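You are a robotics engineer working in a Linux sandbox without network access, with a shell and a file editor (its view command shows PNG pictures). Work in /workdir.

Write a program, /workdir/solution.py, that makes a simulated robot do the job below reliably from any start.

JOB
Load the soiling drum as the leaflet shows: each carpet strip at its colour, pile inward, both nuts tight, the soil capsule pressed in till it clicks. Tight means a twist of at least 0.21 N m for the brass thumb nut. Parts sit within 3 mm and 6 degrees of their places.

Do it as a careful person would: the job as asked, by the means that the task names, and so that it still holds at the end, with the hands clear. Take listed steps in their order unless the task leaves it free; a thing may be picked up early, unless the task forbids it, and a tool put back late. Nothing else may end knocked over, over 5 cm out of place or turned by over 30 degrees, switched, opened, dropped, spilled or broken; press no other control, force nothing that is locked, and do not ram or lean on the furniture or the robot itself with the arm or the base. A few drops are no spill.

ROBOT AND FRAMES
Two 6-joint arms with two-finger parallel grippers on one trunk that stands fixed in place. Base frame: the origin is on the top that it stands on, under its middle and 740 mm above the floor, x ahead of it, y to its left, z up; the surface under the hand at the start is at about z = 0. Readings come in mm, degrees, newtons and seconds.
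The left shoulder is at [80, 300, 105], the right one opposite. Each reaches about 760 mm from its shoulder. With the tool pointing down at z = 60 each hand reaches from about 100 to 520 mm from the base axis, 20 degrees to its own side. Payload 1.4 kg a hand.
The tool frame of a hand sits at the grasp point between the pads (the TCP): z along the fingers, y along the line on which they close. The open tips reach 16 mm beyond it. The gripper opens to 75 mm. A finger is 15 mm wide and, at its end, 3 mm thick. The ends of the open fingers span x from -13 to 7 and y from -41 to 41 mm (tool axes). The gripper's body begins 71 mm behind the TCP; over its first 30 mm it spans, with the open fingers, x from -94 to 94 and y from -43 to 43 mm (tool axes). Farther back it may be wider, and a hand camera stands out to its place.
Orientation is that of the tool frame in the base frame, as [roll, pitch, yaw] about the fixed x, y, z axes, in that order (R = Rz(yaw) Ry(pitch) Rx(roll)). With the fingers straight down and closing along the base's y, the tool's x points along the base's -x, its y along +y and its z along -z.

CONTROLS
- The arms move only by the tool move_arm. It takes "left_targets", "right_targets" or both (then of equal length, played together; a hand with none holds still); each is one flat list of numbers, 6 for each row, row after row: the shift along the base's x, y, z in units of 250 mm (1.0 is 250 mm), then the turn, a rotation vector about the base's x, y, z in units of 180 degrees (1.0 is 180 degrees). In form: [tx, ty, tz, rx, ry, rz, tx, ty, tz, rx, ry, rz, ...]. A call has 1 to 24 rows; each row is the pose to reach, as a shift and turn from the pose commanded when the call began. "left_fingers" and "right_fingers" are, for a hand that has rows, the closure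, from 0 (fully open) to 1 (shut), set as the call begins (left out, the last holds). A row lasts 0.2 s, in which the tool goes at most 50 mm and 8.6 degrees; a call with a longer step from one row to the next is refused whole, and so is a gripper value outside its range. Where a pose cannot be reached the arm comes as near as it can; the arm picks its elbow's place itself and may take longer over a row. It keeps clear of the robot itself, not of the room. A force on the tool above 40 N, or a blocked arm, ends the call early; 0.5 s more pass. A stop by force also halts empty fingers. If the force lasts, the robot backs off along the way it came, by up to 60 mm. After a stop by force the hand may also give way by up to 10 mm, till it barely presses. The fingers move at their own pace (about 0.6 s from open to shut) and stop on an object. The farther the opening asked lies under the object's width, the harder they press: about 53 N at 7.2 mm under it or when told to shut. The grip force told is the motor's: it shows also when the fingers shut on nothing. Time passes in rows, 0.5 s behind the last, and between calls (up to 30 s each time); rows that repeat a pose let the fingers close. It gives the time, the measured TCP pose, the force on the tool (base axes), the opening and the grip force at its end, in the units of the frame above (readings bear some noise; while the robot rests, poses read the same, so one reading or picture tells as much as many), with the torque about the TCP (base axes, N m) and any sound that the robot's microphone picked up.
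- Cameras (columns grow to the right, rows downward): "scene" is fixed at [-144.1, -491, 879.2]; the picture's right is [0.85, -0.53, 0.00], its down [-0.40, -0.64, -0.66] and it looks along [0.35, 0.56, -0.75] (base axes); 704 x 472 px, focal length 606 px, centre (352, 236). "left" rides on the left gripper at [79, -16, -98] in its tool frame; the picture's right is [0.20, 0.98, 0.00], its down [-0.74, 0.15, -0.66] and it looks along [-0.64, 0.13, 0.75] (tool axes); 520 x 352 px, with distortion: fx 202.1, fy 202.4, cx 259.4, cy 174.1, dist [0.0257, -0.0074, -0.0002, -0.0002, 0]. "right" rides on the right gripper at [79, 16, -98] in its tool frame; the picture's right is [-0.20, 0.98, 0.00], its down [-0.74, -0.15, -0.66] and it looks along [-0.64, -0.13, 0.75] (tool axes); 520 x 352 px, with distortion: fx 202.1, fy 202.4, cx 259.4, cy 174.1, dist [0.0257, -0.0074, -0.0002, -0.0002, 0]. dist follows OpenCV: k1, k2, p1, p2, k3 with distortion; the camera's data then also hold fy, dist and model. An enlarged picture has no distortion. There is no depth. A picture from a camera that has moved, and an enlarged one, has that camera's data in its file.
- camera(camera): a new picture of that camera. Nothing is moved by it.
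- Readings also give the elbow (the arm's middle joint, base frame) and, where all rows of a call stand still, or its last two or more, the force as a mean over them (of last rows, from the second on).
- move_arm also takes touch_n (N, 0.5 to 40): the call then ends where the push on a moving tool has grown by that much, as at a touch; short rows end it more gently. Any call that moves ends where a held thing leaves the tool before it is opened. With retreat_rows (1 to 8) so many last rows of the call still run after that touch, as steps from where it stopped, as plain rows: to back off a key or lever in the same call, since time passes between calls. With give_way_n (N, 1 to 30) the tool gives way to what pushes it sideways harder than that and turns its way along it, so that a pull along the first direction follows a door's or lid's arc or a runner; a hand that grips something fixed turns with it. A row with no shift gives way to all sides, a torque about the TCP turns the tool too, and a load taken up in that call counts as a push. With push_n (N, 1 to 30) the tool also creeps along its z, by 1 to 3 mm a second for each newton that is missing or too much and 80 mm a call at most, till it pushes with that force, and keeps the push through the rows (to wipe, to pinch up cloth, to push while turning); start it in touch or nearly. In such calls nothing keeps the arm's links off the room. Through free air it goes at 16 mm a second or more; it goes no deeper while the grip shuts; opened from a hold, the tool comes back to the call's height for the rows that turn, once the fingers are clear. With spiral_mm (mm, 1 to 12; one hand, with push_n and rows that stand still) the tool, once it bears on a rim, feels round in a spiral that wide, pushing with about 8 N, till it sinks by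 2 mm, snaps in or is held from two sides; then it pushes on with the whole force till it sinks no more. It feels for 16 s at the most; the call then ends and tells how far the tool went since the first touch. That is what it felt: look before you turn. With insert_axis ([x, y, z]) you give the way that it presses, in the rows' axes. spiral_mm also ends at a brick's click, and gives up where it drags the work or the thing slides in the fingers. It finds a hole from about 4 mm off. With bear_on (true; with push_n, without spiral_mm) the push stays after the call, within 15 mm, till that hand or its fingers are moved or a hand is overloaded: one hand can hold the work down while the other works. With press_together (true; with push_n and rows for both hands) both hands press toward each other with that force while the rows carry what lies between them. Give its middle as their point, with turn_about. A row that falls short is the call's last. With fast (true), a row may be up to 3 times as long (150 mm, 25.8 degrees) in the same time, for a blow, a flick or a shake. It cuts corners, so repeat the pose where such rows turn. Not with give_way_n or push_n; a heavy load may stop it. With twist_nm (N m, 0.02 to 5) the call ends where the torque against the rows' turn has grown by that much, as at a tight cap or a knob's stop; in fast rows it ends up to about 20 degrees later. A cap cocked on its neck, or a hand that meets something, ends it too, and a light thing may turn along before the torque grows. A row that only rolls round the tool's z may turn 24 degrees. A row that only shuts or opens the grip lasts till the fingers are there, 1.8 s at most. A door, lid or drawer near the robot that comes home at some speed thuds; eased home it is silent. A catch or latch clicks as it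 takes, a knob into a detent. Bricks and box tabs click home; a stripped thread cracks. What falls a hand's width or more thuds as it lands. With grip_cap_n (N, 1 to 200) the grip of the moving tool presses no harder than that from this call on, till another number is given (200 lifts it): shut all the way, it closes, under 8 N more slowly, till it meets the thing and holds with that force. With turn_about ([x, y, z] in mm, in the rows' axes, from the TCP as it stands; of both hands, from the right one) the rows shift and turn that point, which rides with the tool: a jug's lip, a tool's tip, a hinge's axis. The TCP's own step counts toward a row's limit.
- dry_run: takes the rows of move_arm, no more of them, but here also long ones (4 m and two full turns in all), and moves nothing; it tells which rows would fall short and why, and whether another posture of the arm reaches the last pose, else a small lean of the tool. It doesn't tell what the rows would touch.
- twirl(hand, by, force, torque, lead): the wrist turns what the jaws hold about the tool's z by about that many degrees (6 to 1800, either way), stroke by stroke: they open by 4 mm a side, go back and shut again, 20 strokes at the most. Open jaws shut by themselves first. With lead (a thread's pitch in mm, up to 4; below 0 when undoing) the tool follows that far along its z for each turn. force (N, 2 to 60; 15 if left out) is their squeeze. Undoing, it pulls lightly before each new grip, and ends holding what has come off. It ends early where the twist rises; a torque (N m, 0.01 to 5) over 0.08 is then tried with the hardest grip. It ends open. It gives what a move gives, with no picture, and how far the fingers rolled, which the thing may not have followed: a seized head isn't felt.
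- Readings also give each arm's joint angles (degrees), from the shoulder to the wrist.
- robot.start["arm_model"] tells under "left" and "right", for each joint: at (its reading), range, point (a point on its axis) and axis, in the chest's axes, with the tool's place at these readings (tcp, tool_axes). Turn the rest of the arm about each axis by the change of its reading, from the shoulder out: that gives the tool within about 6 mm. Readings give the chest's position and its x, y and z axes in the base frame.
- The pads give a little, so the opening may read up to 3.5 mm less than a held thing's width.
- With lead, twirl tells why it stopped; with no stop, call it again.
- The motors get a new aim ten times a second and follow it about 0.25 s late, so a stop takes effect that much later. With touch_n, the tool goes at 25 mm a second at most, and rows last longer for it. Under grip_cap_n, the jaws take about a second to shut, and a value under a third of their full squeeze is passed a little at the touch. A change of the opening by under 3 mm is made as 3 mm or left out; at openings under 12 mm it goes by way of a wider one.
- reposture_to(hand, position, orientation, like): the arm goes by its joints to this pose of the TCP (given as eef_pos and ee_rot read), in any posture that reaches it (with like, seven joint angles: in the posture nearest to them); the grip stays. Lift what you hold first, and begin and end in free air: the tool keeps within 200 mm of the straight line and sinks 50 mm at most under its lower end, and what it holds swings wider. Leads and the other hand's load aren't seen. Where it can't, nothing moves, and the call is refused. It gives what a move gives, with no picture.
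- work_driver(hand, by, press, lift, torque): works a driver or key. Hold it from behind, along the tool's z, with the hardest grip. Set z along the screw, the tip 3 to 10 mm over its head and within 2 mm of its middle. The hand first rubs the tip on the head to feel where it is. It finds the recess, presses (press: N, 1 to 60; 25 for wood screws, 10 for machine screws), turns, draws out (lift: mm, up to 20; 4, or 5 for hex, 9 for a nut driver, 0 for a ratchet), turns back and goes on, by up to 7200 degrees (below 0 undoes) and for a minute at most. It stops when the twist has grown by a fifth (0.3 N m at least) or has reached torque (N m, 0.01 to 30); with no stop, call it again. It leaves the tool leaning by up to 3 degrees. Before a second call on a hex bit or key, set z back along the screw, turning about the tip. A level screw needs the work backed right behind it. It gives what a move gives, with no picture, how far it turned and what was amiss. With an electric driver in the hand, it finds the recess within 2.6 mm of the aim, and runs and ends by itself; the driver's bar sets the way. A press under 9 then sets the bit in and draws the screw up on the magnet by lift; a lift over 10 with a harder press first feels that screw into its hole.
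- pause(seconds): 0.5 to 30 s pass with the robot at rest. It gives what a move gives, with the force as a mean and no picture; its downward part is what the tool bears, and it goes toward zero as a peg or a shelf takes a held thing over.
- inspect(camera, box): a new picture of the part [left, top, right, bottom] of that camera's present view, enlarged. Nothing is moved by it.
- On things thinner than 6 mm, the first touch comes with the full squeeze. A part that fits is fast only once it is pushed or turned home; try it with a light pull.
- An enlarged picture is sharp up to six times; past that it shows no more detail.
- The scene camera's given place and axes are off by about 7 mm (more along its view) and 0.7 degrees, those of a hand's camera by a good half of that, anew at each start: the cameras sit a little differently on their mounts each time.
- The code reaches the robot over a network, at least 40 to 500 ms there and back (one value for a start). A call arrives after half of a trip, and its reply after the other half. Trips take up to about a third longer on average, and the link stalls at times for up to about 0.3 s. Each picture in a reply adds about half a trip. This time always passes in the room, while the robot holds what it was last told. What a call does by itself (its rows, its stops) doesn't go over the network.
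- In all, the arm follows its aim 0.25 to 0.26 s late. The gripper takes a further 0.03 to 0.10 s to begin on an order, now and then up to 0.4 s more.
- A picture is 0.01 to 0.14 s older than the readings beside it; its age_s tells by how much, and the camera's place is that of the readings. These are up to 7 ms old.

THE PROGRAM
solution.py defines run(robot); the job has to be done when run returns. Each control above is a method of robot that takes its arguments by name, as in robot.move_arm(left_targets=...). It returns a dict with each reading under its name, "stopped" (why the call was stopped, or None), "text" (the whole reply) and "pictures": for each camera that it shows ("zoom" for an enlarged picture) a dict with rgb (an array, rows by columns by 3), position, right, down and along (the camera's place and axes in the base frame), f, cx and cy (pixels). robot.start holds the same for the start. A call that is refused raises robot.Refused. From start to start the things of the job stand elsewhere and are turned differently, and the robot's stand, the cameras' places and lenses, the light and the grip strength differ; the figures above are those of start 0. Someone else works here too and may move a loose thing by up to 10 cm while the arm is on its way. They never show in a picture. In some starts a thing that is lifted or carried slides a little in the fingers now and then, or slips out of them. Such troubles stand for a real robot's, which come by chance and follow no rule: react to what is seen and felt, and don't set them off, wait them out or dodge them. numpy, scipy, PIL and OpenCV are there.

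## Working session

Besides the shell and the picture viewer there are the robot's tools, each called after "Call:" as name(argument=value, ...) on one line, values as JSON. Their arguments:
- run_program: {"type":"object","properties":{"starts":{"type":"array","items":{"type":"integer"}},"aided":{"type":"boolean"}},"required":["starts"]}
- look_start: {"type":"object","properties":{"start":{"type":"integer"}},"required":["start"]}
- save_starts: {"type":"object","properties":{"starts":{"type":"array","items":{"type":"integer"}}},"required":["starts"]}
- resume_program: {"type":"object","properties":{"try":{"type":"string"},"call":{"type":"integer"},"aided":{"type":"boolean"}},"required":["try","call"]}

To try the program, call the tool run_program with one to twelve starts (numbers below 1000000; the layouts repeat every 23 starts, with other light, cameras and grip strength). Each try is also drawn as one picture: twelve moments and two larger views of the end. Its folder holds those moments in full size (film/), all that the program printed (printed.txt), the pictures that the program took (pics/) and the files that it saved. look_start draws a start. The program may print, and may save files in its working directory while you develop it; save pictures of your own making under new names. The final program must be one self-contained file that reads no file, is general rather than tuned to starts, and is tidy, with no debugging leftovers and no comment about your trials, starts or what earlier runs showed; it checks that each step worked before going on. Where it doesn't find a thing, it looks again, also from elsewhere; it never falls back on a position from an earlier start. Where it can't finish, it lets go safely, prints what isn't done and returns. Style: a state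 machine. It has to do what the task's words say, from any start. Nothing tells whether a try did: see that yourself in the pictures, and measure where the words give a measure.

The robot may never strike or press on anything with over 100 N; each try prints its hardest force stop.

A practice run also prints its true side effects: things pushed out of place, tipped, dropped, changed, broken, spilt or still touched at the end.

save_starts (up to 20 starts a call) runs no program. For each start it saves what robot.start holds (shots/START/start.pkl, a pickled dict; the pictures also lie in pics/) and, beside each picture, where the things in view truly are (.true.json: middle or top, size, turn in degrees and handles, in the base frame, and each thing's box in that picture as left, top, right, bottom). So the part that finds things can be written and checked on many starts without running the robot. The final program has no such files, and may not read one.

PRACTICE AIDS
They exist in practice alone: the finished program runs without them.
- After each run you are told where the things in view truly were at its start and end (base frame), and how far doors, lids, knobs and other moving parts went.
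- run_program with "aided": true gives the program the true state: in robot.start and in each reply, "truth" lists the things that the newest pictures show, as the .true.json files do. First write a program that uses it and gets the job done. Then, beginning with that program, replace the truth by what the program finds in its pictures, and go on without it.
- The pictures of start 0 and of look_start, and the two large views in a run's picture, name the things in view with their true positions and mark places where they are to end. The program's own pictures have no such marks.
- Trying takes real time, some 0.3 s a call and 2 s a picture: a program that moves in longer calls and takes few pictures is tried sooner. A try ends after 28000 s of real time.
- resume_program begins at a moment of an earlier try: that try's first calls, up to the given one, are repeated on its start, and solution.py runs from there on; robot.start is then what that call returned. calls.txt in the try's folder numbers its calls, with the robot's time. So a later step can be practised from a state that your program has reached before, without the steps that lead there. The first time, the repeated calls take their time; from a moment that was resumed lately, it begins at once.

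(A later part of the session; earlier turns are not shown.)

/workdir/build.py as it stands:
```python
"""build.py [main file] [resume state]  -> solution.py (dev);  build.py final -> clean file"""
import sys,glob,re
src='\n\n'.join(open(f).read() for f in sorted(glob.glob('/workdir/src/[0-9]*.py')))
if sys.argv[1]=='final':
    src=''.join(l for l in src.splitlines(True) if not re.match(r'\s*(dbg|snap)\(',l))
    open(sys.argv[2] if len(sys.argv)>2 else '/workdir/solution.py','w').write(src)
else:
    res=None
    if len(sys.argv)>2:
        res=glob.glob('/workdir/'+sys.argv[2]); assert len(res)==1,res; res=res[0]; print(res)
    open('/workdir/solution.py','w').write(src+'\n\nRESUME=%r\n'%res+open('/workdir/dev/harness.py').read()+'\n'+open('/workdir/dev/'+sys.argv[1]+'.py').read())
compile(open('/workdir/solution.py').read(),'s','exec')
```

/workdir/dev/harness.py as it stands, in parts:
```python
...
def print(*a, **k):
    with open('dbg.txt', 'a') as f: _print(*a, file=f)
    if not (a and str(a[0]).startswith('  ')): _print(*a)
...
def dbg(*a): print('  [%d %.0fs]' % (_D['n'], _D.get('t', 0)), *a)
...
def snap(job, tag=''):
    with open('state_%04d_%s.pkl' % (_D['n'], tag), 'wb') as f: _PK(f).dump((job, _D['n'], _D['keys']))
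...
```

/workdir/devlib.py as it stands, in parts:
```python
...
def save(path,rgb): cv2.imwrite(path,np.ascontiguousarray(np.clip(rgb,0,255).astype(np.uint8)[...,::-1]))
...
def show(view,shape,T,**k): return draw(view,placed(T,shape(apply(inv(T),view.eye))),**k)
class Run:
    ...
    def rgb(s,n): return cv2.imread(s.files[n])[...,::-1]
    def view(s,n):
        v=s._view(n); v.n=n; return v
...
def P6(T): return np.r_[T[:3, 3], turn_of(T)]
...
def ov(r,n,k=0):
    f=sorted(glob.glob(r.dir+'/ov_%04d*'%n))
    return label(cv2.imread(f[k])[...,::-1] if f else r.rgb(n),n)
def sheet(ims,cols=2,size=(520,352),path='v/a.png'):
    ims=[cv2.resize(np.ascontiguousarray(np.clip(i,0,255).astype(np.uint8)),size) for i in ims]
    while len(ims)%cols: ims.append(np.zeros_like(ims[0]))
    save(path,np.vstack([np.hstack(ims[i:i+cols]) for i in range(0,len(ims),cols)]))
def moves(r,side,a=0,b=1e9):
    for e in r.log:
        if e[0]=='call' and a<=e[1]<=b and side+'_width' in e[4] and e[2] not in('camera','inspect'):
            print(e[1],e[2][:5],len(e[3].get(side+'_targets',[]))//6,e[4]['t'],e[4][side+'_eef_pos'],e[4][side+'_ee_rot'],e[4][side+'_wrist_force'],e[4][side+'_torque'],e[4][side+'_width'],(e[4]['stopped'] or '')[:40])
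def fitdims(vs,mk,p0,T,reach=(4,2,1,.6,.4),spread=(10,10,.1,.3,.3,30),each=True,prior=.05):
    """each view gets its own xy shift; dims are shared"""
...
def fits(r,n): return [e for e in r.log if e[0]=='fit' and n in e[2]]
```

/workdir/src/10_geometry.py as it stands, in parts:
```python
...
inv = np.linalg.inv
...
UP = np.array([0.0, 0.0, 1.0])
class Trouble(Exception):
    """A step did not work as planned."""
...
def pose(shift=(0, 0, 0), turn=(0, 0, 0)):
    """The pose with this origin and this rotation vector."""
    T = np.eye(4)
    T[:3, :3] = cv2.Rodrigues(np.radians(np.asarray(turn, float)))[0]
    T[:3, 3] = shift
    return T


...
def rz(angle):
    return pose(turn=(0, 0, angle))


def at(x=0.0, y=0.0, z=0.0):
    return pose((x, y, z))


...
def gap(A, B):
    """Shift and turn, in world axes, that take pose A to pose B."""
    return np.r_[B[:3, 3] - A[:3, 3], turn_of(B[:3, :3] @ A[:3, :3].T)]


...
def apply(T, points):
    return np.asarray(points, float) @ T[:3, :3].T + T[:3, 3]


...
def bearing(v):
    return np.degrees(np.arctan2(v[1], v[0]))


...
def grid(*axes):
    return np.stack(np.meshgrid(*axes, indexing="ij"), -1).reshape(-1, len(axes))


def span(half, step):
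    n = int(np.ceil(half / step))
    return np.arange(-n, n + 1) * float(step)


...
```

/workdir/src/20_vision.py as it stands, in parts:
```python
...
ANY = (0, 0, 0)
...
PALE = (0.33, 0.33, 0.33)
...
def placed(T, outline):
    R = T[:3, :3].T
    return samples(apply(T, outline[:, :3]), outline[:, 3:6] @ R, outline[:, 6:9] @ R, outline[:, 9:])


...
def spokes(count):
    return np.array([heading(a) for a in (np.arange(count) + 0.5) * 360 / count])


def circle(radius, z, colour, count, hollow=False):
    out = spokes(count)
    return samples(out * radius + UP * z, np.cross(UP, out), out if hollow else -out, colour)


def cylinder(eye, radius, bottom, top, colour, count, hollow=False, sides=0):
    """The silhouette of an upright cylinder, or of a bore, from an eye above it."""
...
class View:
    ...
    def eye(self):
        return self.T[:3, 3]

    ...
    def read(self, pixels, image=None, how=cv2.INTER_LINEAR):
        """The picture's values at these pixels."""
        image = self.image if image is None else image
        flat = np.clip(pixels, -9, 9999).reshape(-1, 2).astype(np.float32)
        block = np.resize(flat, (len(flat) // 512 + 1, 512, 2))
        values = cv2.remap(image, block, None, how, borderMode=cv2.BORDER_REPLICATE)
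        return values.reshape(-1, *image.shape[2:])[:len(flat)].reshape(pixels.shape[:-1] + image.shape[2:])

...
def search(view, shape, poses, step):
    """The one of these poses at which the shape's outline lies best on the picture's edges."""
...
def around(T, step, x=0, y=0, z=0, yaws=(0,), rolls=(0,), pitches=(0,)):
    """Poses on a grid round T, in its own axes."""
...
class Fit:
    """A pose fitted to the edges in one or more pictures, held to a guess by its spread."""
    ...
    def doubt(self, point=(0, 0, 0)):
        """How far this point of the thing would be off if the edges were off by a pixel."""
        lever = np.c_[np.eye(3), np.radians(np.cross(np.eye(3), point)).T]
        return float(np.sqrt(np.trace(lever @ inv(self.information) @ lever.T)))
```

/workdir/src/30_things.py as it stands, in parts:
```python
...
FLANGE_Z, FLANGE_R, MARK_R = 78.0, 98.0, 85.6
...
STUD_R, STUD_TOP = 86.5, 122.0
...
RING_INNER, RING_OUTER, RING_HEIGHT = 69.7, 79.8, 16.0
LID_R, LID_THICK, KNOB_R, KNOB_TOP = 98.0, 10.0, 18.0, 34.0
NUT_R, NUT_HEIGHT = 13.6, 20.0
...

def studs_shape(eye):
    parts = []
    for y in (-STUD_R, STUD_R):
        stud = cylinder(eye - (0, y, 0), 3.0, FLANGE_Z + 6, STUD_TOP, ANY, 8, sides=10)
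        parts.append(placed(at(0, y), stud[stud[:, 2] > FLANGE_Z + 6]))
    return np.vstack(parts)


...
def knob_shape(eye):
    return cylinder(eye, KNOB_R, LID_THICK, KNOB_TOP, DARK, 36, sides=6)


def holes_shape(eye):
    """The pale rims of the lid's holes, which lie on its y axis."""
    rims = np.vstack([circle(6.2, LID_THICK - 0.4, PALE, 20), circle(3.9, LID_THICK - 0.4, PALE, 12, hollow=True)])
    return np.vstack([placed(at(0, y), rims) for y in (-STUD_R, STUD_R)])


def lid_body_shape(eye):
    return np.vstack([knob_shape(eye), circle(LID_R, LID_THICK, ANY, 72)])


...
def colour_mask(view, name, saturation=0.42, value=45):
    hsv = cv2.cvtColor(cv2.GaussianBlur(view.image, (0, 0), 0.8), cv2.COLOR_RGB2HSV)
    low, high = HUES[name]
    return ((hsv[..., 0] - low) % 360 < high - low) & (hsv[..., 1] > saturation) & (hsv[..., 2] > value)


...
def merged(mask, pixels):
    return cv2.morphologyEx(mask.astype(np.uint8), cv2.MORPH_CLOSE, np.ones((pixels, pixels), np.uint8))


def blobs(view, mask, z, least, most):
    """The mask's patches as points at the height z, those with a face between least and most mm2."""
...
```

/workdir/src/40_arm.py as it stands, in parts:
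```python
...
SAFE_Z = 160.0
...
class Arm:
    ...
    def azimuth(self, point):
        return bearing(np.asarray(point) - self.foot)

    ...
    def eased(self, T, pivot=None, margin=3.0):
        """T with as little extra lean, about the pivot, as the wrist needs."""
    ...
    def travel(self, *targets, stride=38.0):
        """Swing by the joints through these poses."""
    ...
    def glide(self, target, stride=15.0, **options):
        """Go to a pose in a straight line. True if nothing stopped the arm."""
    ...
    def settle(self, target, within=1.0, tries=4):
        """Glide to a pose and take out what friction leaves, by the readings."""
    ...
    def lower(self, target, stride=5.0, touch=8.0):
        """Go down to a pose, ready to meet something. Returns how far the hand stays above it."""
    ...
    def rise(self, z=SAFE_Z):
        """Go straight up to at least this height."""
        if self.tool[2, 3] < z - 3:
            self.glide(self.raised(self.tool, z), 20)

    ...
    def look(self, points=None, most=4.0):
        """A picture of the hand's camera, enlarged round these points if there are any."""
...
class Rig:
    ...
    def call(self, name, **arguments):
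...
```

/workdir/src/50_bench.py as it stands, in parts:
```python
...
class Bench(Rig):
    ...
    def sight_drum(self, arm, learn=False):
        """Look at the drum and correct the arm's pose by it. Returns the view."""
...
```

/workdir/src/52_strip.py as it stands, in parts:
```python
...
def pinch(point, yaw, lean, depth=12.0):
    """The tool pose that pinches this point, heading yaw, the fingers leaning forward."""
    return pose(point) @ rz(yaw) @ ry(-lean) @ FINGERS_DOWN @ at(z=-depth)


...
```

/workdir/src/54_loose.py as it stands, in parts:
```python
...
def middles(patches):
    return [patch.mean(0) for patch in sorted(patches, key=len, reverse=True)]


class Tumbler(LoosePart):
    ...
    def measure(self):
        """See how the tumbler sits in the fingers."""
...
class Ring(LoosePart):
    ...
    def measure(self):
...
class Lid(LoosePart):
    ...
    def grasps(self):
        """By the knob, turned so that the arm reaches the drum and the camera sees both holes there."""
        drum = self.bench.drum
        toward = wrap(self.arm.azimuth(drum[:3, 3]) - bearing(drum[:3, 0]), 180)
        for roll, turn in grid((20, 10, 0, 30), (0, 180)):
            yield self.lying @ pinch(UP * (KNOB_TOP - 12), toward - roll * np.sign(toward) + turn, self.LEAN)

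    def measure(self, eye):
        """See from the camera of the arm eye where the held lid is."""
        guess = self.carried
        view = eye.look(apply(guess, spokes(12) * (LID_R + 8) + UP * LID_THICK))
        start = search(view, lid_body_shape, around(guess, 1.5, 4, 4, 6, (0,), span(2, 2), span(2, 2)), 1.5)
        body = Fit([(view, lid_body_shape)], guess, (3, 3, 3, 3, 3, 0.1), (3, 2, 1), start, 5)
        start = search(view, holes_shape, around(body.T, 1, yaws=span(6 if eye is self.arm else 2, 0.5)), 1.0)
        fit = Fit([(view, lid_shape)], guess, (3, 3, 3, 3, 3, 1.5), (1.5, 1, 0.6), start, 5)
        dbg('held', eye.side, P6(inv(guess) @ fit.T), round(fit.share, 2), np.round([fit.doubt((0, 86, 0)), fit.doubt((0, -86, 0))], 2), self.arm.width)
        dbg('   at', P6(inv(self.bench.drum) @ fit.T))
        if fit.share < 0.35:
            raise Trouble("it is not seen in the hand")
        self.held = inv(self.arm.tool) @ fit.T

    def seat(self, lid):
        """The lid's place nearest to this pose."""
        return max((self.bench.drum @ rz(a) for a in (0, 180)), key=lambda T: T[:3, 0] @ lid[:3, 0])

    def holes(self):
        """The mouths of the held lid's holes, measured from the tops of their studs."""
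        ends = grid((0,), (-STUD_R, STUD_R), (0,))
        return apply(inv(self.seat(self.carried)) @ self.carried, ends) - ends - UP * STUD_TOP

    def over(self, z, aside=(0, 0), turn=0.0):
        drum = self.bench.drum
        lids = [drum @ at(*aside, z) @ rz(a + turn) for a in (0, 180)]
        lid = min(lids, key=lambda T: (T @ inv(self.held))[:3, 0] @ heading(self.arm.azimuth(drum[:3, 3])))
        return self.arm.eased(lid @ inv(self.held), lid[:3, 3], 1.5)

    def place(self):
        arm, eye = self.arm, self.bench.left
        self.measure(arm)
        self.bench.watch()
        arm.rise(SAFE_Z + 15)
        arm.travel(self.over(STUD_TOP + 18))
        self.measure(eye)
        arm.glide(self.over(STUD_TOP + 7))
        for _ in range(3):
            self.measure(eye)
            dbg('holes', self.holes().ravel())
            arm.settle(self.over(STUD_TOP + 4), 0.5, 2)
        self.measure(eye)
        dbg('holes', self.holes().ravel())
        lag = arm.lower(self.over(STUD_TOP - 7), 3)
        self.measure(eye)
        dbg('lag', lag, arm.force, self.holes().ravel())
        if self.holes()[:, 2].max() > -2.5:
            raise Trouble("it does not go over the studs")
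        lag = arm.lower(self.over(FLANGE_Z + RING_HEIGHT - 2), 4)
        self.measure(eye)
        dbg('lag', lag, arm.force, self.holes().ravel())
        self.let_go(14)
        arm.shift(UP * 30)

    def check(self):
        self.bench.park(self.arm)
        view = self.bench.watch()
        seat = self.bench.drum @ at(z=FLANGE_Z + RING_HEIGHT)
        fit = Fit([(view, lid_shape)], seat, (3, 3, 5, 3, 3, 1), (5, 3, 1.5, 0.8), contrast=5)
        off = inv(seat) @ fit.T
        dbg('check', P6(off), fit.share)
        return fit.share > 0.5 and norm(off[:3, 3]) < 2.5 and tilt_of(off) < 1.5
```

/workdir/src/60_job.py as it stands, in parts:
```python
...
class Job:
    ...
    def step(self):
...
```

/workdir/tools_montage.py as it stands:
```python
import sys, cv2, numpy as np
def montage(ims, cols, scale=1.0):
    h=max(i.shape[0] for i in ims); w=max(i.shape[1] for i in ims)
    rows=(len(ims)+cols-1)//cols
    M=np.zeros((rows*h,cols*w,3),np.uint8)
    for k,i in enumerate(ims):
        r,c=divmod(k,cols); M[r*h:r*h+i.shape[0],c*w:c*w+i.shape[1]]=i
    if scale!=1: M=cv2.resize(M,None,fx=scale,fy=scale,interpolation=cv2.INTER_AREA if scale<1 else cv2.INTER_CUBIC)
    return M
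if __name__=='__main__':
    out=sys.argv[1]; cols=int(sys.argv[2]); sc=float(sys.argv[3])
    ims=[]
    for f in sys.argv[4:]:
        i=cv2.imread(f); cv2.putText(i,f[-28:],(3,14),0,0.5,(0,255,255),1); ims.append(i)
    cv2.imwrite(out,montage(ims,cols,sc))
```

```bash
cd /workdir && cat > t6.py <<'E'
from devlib import *
r=Run('015_start2')
sheet([ov(r,302),ov(r,307,-1),r.rgb(316),r.rgb(319)],2,(780,528))
moves(r,'right',305,320)
E
rm -f v/a.png; python3 t6.py
```

```text
306 move_ 2 515.0 [288.0, 109.9, 169.5] [176.8, 26.5, -139.2] [3.0, 5.1, 0.0] [0.0, 0.03, -0.01] 35.5 
308 move_ 2 516.6 [288.6, 110.0, 170.4] [177.0, 26.6, -138.6] [0.1, -1.1, -3.0] [-0.04, 0.01, -0.03] 35.5 
309 move_ 2 517.8 [288.6, 110.6, 170.9] [176.5, 27.1, -138.9] [-0.6, -0.7, -3.4] [0.0, -0.02, -0.01] 35.5 
311 move_ 2 519.4 [288.6, 110.4, 171.2] [176.5, 26.9, -137.5] [-0.9, 0.1, -4.2] [0.03, -0.04, 0.0] 35.5 
312 move_ 2 520.6 [288.7, 110.5, 170.6] [176.7, 27.0, -137.4] [-0.5, 1.2, -2.2] [0.01, 0.05, -0.04] 35.5 
314 move_ 2 522.2 [288.8, 110.3, 167.9] [176.9, 26.7, -134.9] [-0.6, -1.2, -3.5] [0.02, 0.01, -0.04] 35.5 
315 move_ 2 523.4 [288.9, 111.1, 167.1] [177.1, 27.0, -135.0] [0.3, 1.1, -2.2] [0.02, 0.05, -0.02] 35.5 
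317 move_ 4 525.6 [287.7, 110.3, 162.3] [177.0, 27.1, -133.8] [-0.8, -1.2, 1.5] [0.1, -0.02, 0.01] 35.5 stopped in row 4 (right hand): the force
318 move_ 3 527.1 [287.3, 110.0, 162.3] [177.0, 27.1, -133.8] [-0.4, -0.3, -0.1] [0.13, 0.0, 0.0] 35.5 stopped in row 3 (right hand): the force
320 move_ 0 530.4 [287.3, 110.0, 162.3] [177.0, 27.1, -133.8] [0.0, -0.1, -0.5] [0.05, 0.0, 0.02] 35.5 
```

View /workdir/v/a.png

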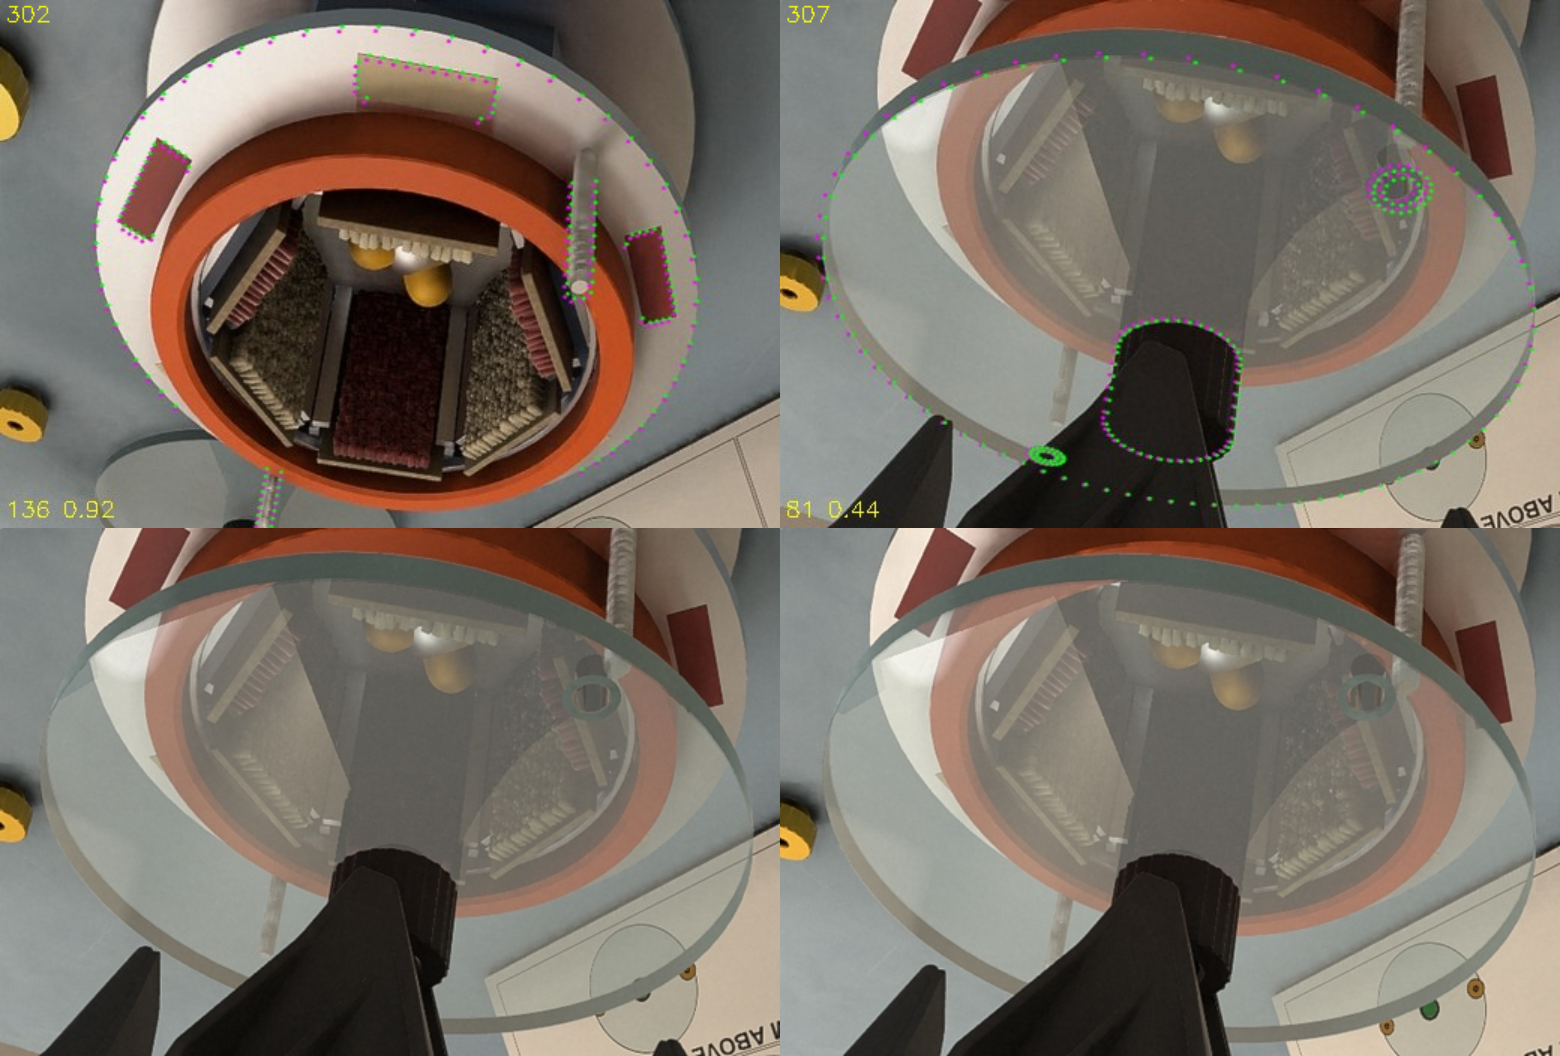

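```bash
cd /workdir && cat > t6.py <<'E'
from devlib import *
r=Run('015_start2')
D=fits(r,302)[0][3]
def mk(p):
    return lambda e:np.vstack([circle(p[0],p[1],ANY,120),circle(p[0],p[2],ANY,120),knob_shape(e)])
ims=[]
for n in (307,316,319):
  v=r.view(n); G=fits(r,n)[-1][4]
  for p in ((98,0,10),(97.5,0,10),(97,0,10),(97,1,10),(97,2,10)):
    T=search(v,mk(p),around(G,1,4,4,5),1)
    f=Fit([(v,mk(p))],G,(9,9,9,3,3,.1),(1.5,1,.6,.4),T,contrast=5); print(n,p,P6(inv(D)@f.T),round(f.share,2))
v=r.view(319)
ims+=fitdims([v],mk,[98,0,10],D@at(z=122),reach=(3,2,1,.6,.4),spread=(5,5,.05,2,2,.1))
f=Fit([(v,ringed_drum_shape)],D,(20,20,20,4,4,4),(1.5,.8,.5)); print(gap(D,f.T),f.hits,f.share)
im=show(v,mk((98,0,10)),D@at(z=122),sc=3)
im=show(v,studs_shape,D,sc=3,im=im,col=(255,0,0))
save('v/a.png',im)
E
rm -f v/a.png; python3 t6.py
```

```text
307 (98, 0, 10) [ -0.33  -0.96 125.38  -0.19   0.15  -0.36] 0.39
307 (97.5, 0, 10) [ -1.12   0.27 129.01  -0.47   0.02  -0.36] 0.47
307 (97, 0, 10) [ -1.5    1.04 126.93  -0.19   0.14  -0.36] 0.38
307 (97, 1, 10) [ -1.48   1.01 126.92  -0.2    0.12  -0.36] 0.41
307 (97, 2, 10) [ -1.65   1.22 127.79  -0.47  -0.    -0.36] 0.65
316 (98, 0, 10) [  1.17   0.16 126.32  -0.31  -0.36  -1.41] 0.45
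316 (97.5, 0, 10) [  0.61   1.17 127.13  -0.31  -0.35  -1.41] 0.45
316 (97, 0, 10) [  0.03   2.17 127.96  -0.31  -0.35  -1.41] 0.45
316 (97, 1, 10) [  0.01   2.17 126.95  -0.29  -0.36  -1.41] 0.48
316 (97, 2, 10) [  0.08   2.11 125.91  -0.33  -0.37  -1.41] 0.64
319 (98, 0, 10) [  0.54  -1.68 119.61   0.59  -0.02  -2.1 ] 0.45
319 (97.5, 0, 10) [ -0.95   1.09 121.17   0.53  -0.24  -2.11] 0.39
319 (97, 0, 10) [ -1.24   1.27 121.29   0.29  -0.25  -2.11] 0.38
319 (97, 1, 10) [ -1.06   1.15 121.24   0.24  -0.2   -2.11] 0.37
319 (97, 2, 10) [ -1.19   1.3  122.02  -0.03  -0.36  -2.11] 0.62
[97.13  1.83  8.93] [np.float64(0.76)]
    [291.    99.26 122.04   0.03  -0.33  -1.96]
[ 0.18  0.16 -0.28  0.06 -0.05 -0.05] 90 0.7692307692307693
```

View /workdir/v/a.png

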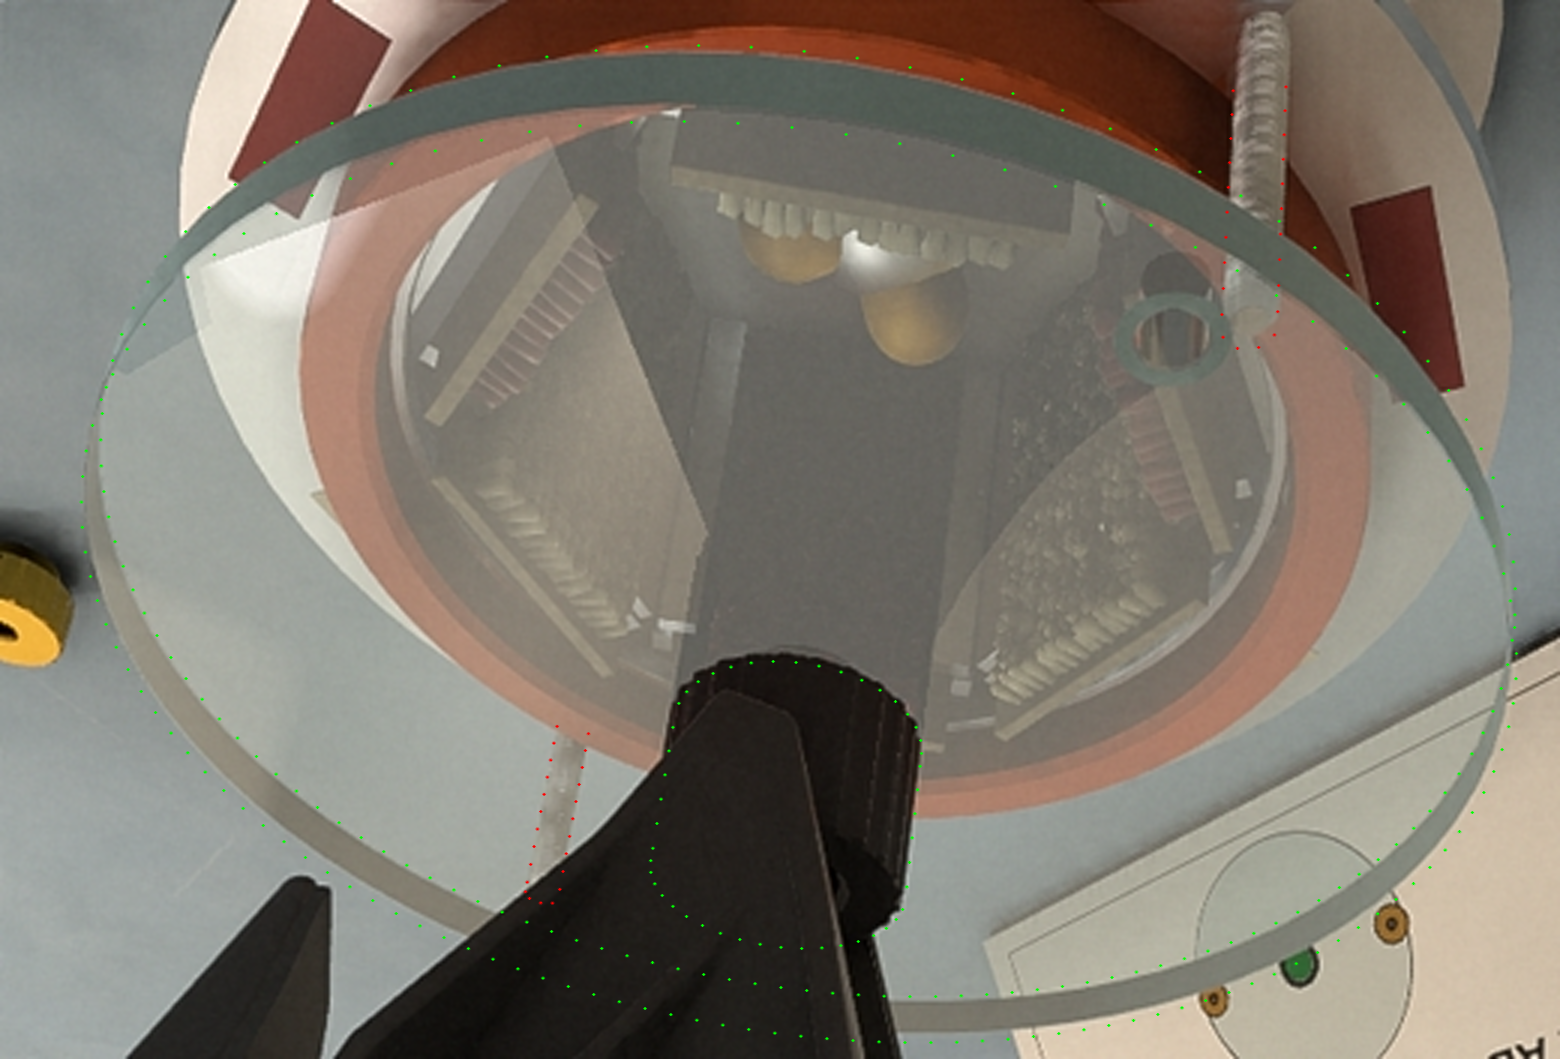

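```bash
cd /workdir && python3 - <<'E'
p='src/30_things.py'; s=open(p).read()
s=s.replace("LID_R, LID_THICK, KNOB_R, KNOB_TOP = 98.0, 10.0, 18.0, 34.0","LID_R, LID_UNDER, LID_TOP, KNOB_R, KNOB_TOP = 97.8, 2.4, 9.6, 18.0, 34.0")
s=s.replace("cylinder(eye, KNOB_R, LID_THICK, KNOB_TOP","cylinder(eye, KNOB_R, LID_TOP, KNOB_TOP")
s=s.replace("circle(6.2, LID_THICK - 0.4, PALE, 20), circle(3.9, LID_THICK - 0.4, PALE, 12, hollow=True)","circle(6.2, LID_TOP, ANY, 20), circle(3.9, LID_TOP, ANY, 12)").replace("The pale rims","The rims")
s=s.replace("circle(LID_R, LID_THICK, ANY, 72)","circle(LID_R, LID_UNDER, ANY, 60), circle(LID_R, LID_TOP, ANY, 60)")
open(p,'w').write(s)
p='src/54_loose.py'; s=open(p).read()
a=s.index("    def measure(self, eye):"); b=s.index("    def seat(self, lid)")
s=s[:a]+'''    def measure(self, eye):
        """See from the camera of the arm eye where the held lid is. Only its own hand sees a hole well."""
        guess = self.carried
        view = eye.look(apply(guess, spokes(12) * (LID_R + 8) + UP * LID_TOP))
        start = search(view, lid_body_shape, around(guess, 1.5, 4, 4, 6, (0,), span(2, 2), span(2, 2)), 1.5)
        fit = Fit([(view, lid_body_shape)], guess, (3, 3, 3, 3, 3, 0.01), (2, 1, 0.6), start, 5)
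        if eye is self.arm:
            start = search(view, holes_shape, around(fit.T, 1, yaws=span(8, 0.5)), 1.0)
            fit = Fit([(view, lid_shape)], guess, (1, 1, 2, 3, 3, 3), (1.5, 1, 0.6), start, 5)
        dbg('held', eye.side, P6(inv(guess) @ fit.T), round(fit.share, 2), np.round([fit.doubt((0, 86, 0)), fit.doubt((0, -86, 0))], 2), self.arm.width)
        dbg('   at', P6(inv(self.bench.drum) @ fit.T))
        if fit.share < 0.35:
            raise Trouble("it is not seen in the hand")
        self.held = inv(self.arm.tool) @ fit.T

'''+s[b:]
s=s.replace("ends) - ends - UP * STUD_TOP","ends + UP * LID_UNDER) - ends - UP * STUD_TOP")
s=s.replace("drum @ at(*aside, z) @ rz(a + turn)","drum @ at(*aside, z - LID_UNDER) @ rz(a + turn)")
s=s.replace("seat = self.bench.drum @ at(z=FLANGE_Z + RING_HEIGHT)","seat = self.bench.drum @ at(z=FLANGE_Z + RING_HEIGHT - LID_UNDER)").replace("Fit([(view, lid_shape)], seat, (3, 3, 5, 3, 3, 1)","Fit([(view, lid_body_shape)], seat, (3, 3, 5, 3, 3, 1)")
open(p,'w').write(s)
E
python3 build.py all 'runs/014_start2/state_0298_place*'
```

```text
/workdir/runs/014_start2/state_0298_place.pkl
```

Call:
resume_program(try="014_start2", call=298)

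```text
start 2: the program ran to its end; ended at 539 s after 26 calls; force stops 0; side effects: none; picture: runs/016_start2/film.png
truly, at the start (base frame, mm): cream carpet strip middle [312.0, 285.0, 48.0], turned -90.0 degrees; red carpet strip middle [312.0, 375.0, 48.0], turned -90.0 degrees; cream carpet strip middle [358.0, 285.0, 48.0], turned -90.0 degrees; red carpet strip middle [358.0, 375.0, 48.0], turned -90.0 degrees; cream carpet strip middle [404.0, 285.0, 48.0], turned -90.0 degrees; red carpet strip middle [404.0, 375.0, 48.0], turned -90.0 degrees; studded tumbler middle [121.0, -130.0, 19.0], turned -123.0 degrees; orange seal ring middle [265.0, 565.0, 8.0], turned -104.0 degrees; clear drum lid middle [367.0, -151.0, 17.0], turned -89.0 degrees; brass thumb nut middle [157.0, 48.0, 10.0], turned -60.0 degrees; brass thumb nut middle [207.0, -136.0, 10.0], turned -109.0 degrees; soil capsule middle [240.0, 440.0, 34.0], turned -90.0 degrees; notebook middle [575.0, -370.0, 7.0], turned -86.0 degrees; soiling drum middle [295.0, 110.0, 61.0], turned -90.0 degrees; leaflet middle [585.0, 111.0, 133.0], turned -90.0 degrees
truly, at the end (base frame, mm): cream carpet strip middle [269.0, 66.0, 49.0], turned 150.0 degrees; red carpet strip middle [244.0, 111.0, 49.0], turned 90.0 degrees; cream carpet strip middle [270.0, 154.0, 49.0], turned 30.0 degrees; red carpet strip middle [321.0, 66.0, 49.0], turned -150.0 degrees; cream carpet strip middle [346.0, 110.0, 49.0], turned -90.0 degrees; red carpet strip middle [320.0, 154.0, 49.0], turned -30.0 degrees; studded tumbler middle [296.0, 113.0, 25.0], turned -135.0 degrees; orange seal ring middle [296.0, 110.0, 86.0], turned 170.0 degrees; clear drum lid middle [296.0, 109.0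, 111.0], turned -90.0 degrees; brass thumb nut middle [157.0, 48.0, 10.0], turned -60.0 degrees; brass thumb nut middle [207.0, -136.0, 10.0], turned -109.0 degrees; soil capsule middle [240.0, 440.0, 34.0], turned -90.0 degrees; soiling drum middle [295.0, 110.0, 61.0], turned -90.0 degrees; notebook middle [575.0, -370.0, 7.0], turned -86.0 degrees; leaflet middle [585.0, 111.0, 133.0], turned -90.0 degrees
real 75 s cpu 2 s calls 324 robot 539 s
```

```bash
cd /workdir && cat runs/016_start2/dbg.txt | cut -c1-150
```

```text
  [298 0s] == place lid
  [299 0s] held right [ 0.46 -0.1  -1.12 -0.7   0.26 -0.53] 0.61 [0.51 0.45] 35.5
  [299 0s]    at [  61.42 -267.84    4.38   -1.84    2.69    0.79]
  [302 508s] drum left [ 0.2   1.2  -1.28  0.22  0.13  0.01] 136 0.92 0.26
  [305 513s] held left [-3.3   1.59 -1.14  0.32 -0.39  0.  ] 0.67 [0.3  0.24] 35.5
  [305 513s]    at [  0.04  -1.04 132.97  -1.14  -0.53   0.01]
  [307 515s] held left [ 0.69 -0.41 -0.2  -0.18 -0.09  0.  ] 0.65 [0.3  0.24] 35.5
  [307 515s]    at [ -1.92  -0.74 122.73  -0.71   0.03   0.34]
  [307 515s] holes [-1.4  -0.71  4.2  -2.44 -0.72  2.07]
  [309 517s] held left [ 0.61 -0.58 -0.14  0.04  0.05 -0.  ] 0.67 [0.32 0.25] 35.5
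  [309 517s]    at [  0.48  -0.46 123.38  -0.13   0.     0.1 ]
  [309 517s] holes [ 0.63 -0.45  3.97  0.32 -0.45  3.58]
  [312 520s] held left [ 0.02 -0.12  0.22 -0.02  0.01  0.  ] 0.64 [0.3  0.24] 35.5
  [312 520s]    at [  0.69   0.35 124.05   0.32  -0.13  -0.07]
  [312 520s] holes [0.58 0.34 3.97 0.79 0.34 4.93]
  [315 522s] held left [ 0.35 -0.14  0.68  0.11 -0.07 -0.  ] 0.66 [0.3  0.24] 35.5
  [315 522s]    at [  0.09  -0.01 125.09   0.23   0.04   0.05]
  [315 522s] holes [ 0.16 -0.02  5.15  0.02 -0.02  5.84]
  [317 525s] held left [-0.4   0.42 -0.53 -0.12  0.1   0.  ] 0.66 [0.32 0.25] 35.5
  [317 525s]    at [ -0.01  -0.39 110.89  -0.1    0.17  -0.35]
  [317 525s] lag -1.1800115251841419 [ 1.   2.1 -3.1] [-0.53 -0.38 -8.55  0.52 -0.38 -8.86]
  [319 528s] held left [-0.22  0.53 -0.14  0.1   0.09  0.  ] 0.63 [0.36 0.27] 35.5
  [319 528s]    at [ 0.01 -0.16 92.88  0.26  0.08 -0.33]
  [319 528s] lag 3.409156275778102 [1.  2.  0.3] [ -0.49  -0.16 -27.11   0.5   -0.17 -26.33]
  [321 532s] == check lid
  [323 536s] drum left [-0.1   0.2  -0.07  0.12 -0.02 -0.15] 113 0.77 0.29
  [323 536s] check [ 0.28 -0.32  0.94 -0.04 -0.13  0.  ] 0.7464788732394366
  [323 536s] == stop 
real 75 s cpu 2 s calls 324 robot 539 s
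```

```bash
cd /workdir && python3 - <<'E'
p='src/30_things.py'; s=open(p).read()
s=s.replace("LID_R, LID_UNDER, LID_TOP, KNOB_R, KNOB_TOP = 97.8, 2.4, 9.6, 18.0, 34.0","LID_R, LID_TOP, KNOB_R, KNOB_TOP = 97.8, 8.5, 18.0, 33.2\nLID_Z = FLANGE_Z + RING_HEIGHT")
s=s.replace("circle(LID_R, LID_UNDER, ANY, 60)","circle(LID_R, 1.3, ANY, 60)")
s=s.replace('''def studs_shape(eye):
    parts = []
    for y in (-STUD_R, STUD_R):
        stud = cylinder(eye - (0, y, 0), 3.0, FLANGE_Z + 6, STUD_TOP, ANY, 8, sides=10)
        parts.append(placed(at(0, y), stud[stud[:, 2] > FLANGE_Z + 6]))
    return np.vstack(parts)
''','''def stud_shape(eye):
    stud = cylinder(eye, 3.0, FLANGE_Z + 6, STUD_TOP - 1, ANY, 8, sides=10)
    return stud[stud[:, 2] > FLANGE_Z + 6]


def studs_shape(eye):
    return np.vstack([placed(at(0, y), stud_shape(eye - (0, y, 0))) for y in (-STUD_R, STUD_R)])
''')
open(p,'w').write(s)
p='src/54_loose.py'; s=open(p).read()
s=s.replace("ends + UP * LID_UNDER)","ends)").replace("z - LID_UNDER","z").replace("FLANGE_Z + RING_HEIGHT - LID_UNDER","LID_Z").replace("FLANGE_Z + RING_HEIGHT - 2","LID_Z - 2").replace("(KNOB_TOP - 12)","(KNOB_TOP - 11)")
open(p,'w').write(s)
E
cat > src/56_fasten.py <<'E'
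class Nut(LoosePart):
    widths = (23, 30)
    shape = staticmethod(nut_shape)
    size = 20.0
    opening = 46.0

    def __init__(self, bench, way):
        super().__init__(bench, bench.left)
        self.name = "thumb nut %d" % (1 + (way < 0))
        self.way = way

    @property
    def stud(self):
        return self.bench.drum @ at(0, self.way * STUD_R)

    def spots(self, view):
        return middles(blobs(view, merged(colour_mask(view, "yellow", 0.4), 3), NUT_HEIGHT / 2, 300, 1300))

    def grasps(self):
        middle = apply(self.lying, UP * NUT_HEIGHT / 2)
        for roll in (0, 30, -30, 60, -60, 90, -90, 120, -120):
            yield pinch(middle, self.arm.azimuth(middle) + roll, 0, 9)

    def measure(self):
        """See how the nut sits in the fingers."""
        guess = self.carried
        view = self.arm.look(apply(guess, grid((-22, 22), (-22, 22), (0, 25))))
        start = search(view, nut_shape, around(guess, 1, 5, 1, 5), 1.0)
        fit = Fit([(view, nut_shape)], guess, (2, 0.5, 2, 0.5, 3, 0.1), (2, 1, 0.5), start)
        dbg('held', P6(inv(guess) @ fit.T), round(fit.share, 2), fit.doubt(), self.arm.width)
        if fit.share < 0.4:
            raise Trouble("it is not seen in the hand")
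        self.held = inv(self.arm.tool) @ fit.T

    def over(self, z, aside=(0, 0)):
        stud = self.stud @ at(*aside, z)
        yaw = self.arm.azimuth(stud[:3, 3]) - 60 * self.way
        nut = pose(stud[:3, 3]) @ rz(yaw - bearing(-inv(self.held)[:3, 0]))
        return self.arm.eased(nut @ inv(self.held), nut[:3, 3], 1.0)

    def place(self):
        arm = self.arm
        arm.rise(SAFE_Z + 10)
        arm.travel(self.over(STUD_TOP + 28))
        self.bench.sight_drum(arm)
        self.measure()
        view = arm.look(apply(self.stud, grid((-25, 25), (-25, 25), (100, 130))))
        fit = Fit([(view, stud_shape)], self.stud, (2, 2, 0.3, 0.01, 0.01, 0.01), (2, 1, 0.5), contrast=5)
        dbg('stud', P6(inv(self.stud) @ fit.T), fit.share)
        arm.glide(self.over(STUD_TOP + 8))
        arm.settle(self.over(STUD_TOP + 4), 0.6, 3)
        dbg('aim', P6(inv(self.stud) @ self.carried))
        arm.look()
        lag = arm.lower(self.over(STUD_TOP - 10), 3)
        dbg('lag', lag, arm.force, P6(inv(self.stud) @ self.carried))
        self.measure()
        dbg('now', P6(inv(self.stud) @ self.carried))
        snap(JOB[0], 'seated')
E
cat > dev/m5.py <<'E'
JOB=[]
def main(job):
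    b=job.bench; JOB.append(job)
    job.parts=[Nut(b,1),Nut(b,-1)]; job.state='find'
    while job.state not in("end","check"):
        job.step()
    n=job.part; arm=n.arm
    if job.state=="end": return
    for by in (360,720):
        b.call('twirl',hand='left',by=by,lead=1.0,torque=0.25)
        dbg(P6(inv(n.stud)@arm.tool),arm.width,arm.force)
        view=arm.look(apply(n.stud, grid((-25, 25), (-25, 25), (100, 150))))
        g=n.stud@at(z=112)
        st=search(view,nut_shape,around(g,1,1,1,14),1.0)
        f=Fit([(view,nut_shape)],g,(.5,.5,10,2,2,.1),(2,1,.5),st); dbg('nut',P6(inv(n.stud)@f.T),f.share)
E
python3 build.py m5 'runs/016_start2/state_0323_stop*'
```

```text
/workdir/runs/016_start2/state_0323_stop.pkl
```

Call:
resume_program(try="016_start2", call=323)

```text
start 2: the program ran to its end; ended at 610 s after 33 calls; force stops 0; side effects: none; picture: runs/017_start2/film.png
truly, at the start (base frame, mm): cream carpet strip middle [312.0, 285.0, 48.0], turned -90.0 degrees; red carpet strip middle [312.0, 375.0, 48.0], turned -90.0 degrees; cream carpet strip middle [358.0, 285.0, 48.0], turned -90.0 degrees; red carpet strip middle [358.0, 375.0, 48.0], turned -90.0 degrees; cream carpet strip middle [404.0, 285.0, 48.0], turned -90.0 degrees; red carpet strip middle [404.0, 375.0, 48.0], turned -90.0 degrees; studded tumbler middle [121.0, -130.0, 19.0], turned -123.0 degrees; orange seal ring middle [265.0, 565.0, 8.0], turned -104.0 degrees; clear drum lid middle [367.0, -151.0, 17.0], turned -89.0 degrees; brass thumb nut middle [157.0, 48.0, 10.0], turned -60.0 degrees; brass thumb nut middle [207.0, -136.0, 10.0], turned -109.0 degrees; soil capsule middle [240.0, 440.0, 34.0], turned -90.0 degrees; notebook middle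 [575.0, -370.0, 7.0], turned -86.0 degrees; soiling drum middle [295.0, 110.0, 61.0], turned -90.0 degrees; leaflet middle [585.0, 111.0, 133.0], turned -90.0 degrees
truly, at the end (base frame, mm): cream carpet strip middle [269.0, 66.0, 49.0], turned 150.0 degrees; red carpet strip middle [244.0, 111.0, 49.0], turned 90.0 degrees; cream carpet strip middle [270.0, 154.0, 49.0], turned 30.0 degrees; red carpet strip middle [321.0, 66.0, 49.0], turned -150.0 degrees; cream carpet strip middle [346.0, 110.0, 49.0], turned -90.0 degrees; red carpet strip middle [320.0, 154.0, 49.0], turned -30.0 degrees; studded tumbler middle [296.0, 113.0, 25.0], turned -135.0 degrees; orange seal ring middle [296.0, 110.0, 86.0], turned 170.0 degrees; clear drum lid middle [296.0, 109.0, 111.0], turned -90.0 degrees; brass thumb nut middle [288.0, 184.0, 115.0], turned -18.0 degrees; brass thumb nut middle [207.0, -136.0, 10.0], turned -109.0 degrees; soil capsule middle [240.0, 440.0, 34.0], turned -90.0 degrees; soiling drum middle [295.0, 110.0, 61.0], turned -90.0 degrees; leaflet middle [585.0, 111.0, 133.0], turned -90.0 degrees; notebook middle [575.0, -370.0, 7.0], turned -86.0 degrees
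real 140 s cpu 1 s calls 356 robot 610 s
```

```bash
cd /workdir && cat runs/017_start2/dbg.txt | cut -c1-420
```

```text
  [323 0s] == find thumb nut 1
  [327 539s] fit thumb nut 1 [151.81  39.72   1.17  -0.19  -0.09  -0.  ] [-0.76  3.81  1.17] 51 0.98
  [327 539s] == pick thumb nut 1
  [331 546s] fit thumb nut 1 [151.75  40.83   1.44  -0.06   0.02  -0.01] [-0.06  1.11  0.27] 46 0.88
  [333 548s] fit thumb nut 1 [152.03  44.82   5.68   0.03   0.01  -0.  ] [0.29 3.99 4.24] 36 0.69
  [338 556s] take thumb nut 1 26.9 [ 0.08  0.53 -0.85  0.11  0.09 -0.02]
  [339 557s] == place thumb nut 1
  [342 561s] drum left [-0.46 -0.57 -0.79  0.09  0.09 -0.28] 88 0.61 0.25
  [343 561s] held [-1.27 -0.37  0.36  0.36  1.4   0.  ] 0.48 0.5418477850676305 26.9
  [344 561s] stud [-0.28  0.59 -0.01 -0.    0.    0.  ] 0.875
  [348 567s] aim [ -0.17   0.33 127.05  -0.1   -0.    16.53]
   [350] stopped: stopped in row 6 (left hand): the force on the tool changed by as much as was asked; the commanded pose now lies on the row's line, as far along as the tool got
   [350] stopped in row 6 (left hand): the force on the tool changed by as much as was asked; the commanded pose now lies on the row's line, as far along as the tool got
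   [351] stopped: stopped in row 6 (left hand): the force on the tool changed by as much as was asked; the commanded pose now lies on the row's line, as far along as the tool got
   [351] stopped in row 6 (left hand): the force on the tool changed by as much as was asked; the commanded pose now lies on the row's line, as far along as the tool got
  [351 571s] lag 15.75907833687981 [-1.5  0.3 -1.1] [ -3.65   2.61 127.76   0.48   0.05  16.36]
  [352 571s] held [ 0.3  -0.09 -0.13  0.12 -0.71  0.  ] 0.44 0.5588241439806072 26.9
  [352 571s] now [ -3.33   2.61 127.63   0.7   -0.64  16.36]
   [353] stopped: the grip shut on nothing
   [353] {'fingers rolled': 40.0, 'strokes': 1}
  [353 607s] [ -2.    -2.06 140.82 -84.9  157.72  -0.73] 0.0 [-0.4  0.  -0.1]
  [354 607s] nut [ -0.01  -0.03 108.67   0.24  -0.2    0.  ] 0.07692307692307693
   [355] stopped: the jaws are shut, and hold nothing
   [355] {'fingers rolled': 0.0, 'strokes': 0}
  [355 610s] [ -1.9   -2.07 140.81 -84.9  157.72  -0.72] 0.0 [ 0.4  0.8 -0.4]
  [356 610s] nut [ -0.06   0.03 109.69  -0.24  -0.15  -0.  ] 0.07692307692307693
real 140 s cpu 1 s calls 356 robot 610 s
```

```bash
cd /workdir && cat > t6.py <<'E'
from devlib import *
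r=Run('017_start2')
sheet([ov(r,n,-1) for n in (327,331,333,342,343,344,349,352,354)],3)
moves(r,'left',344,356)
E
rm -f v/a.png; python3 t6.py
```

```text
345 move_ 3 563.8 [296.4, 193.1, 147.9] [179.0, 1.7, 93.9] [0.3, 0.1, 0.3] [0.01, 0.0, 0.01] 26.9 
346 move_ 2 564.9 [296.7, 192.3, 144.9] [178.9, 1.5, 93.5] [0.1, -0.7, 0.4] [0.0, 0.02, 0.02] 26.9 
347 move_ 2 566.1 [296.7, 192.3, 144.8] [178.9, 1.5, 93.5] [0.8, -0.9, 2.3] [-0.03, 0.03, 0.02] 26.9 
348 move_ 2 567.2 [296.8, 192.8, 144.7] [178.9, 1.6, 94.0] [1.9, -0.8, 2.4] [-0.02, 0.04, -0.07] 26.9 
350 move_ 7 569.5 [294.4, 194.3, 144.9] [178.3, 1.2, 93.9] [-1.1, 0.1, 0.6] [0.0, -0.04, -0.01] 26.9 stopped in row 6 (left hand): the force 
351 move_ 7 571.3 [293.2, 194.8, 145.5] [179.0, 1.0, 93.7] [-1.5, 0.3, -1.1] [0.05, 0.01, 0.03] 26.9 stopped in row 6 (left hand): the force 
353 twirl 0 607.0 [292.7, 191.6, 141.6] [-178.2, -0.7, -125.3] [-0.4, 0.0, -0.1] [-0.01, -0.01, 0.0] 0.0 the grip shut on nothing
355 twirl 0 609.5 [292.8, 191.6, 141.6] [-178.2, -0.7, -125.3] [0.4, 0.8, -0.4] [-0.03, -0.03, 0.0] 0.0 the jaws are shut, and hold nothing
```

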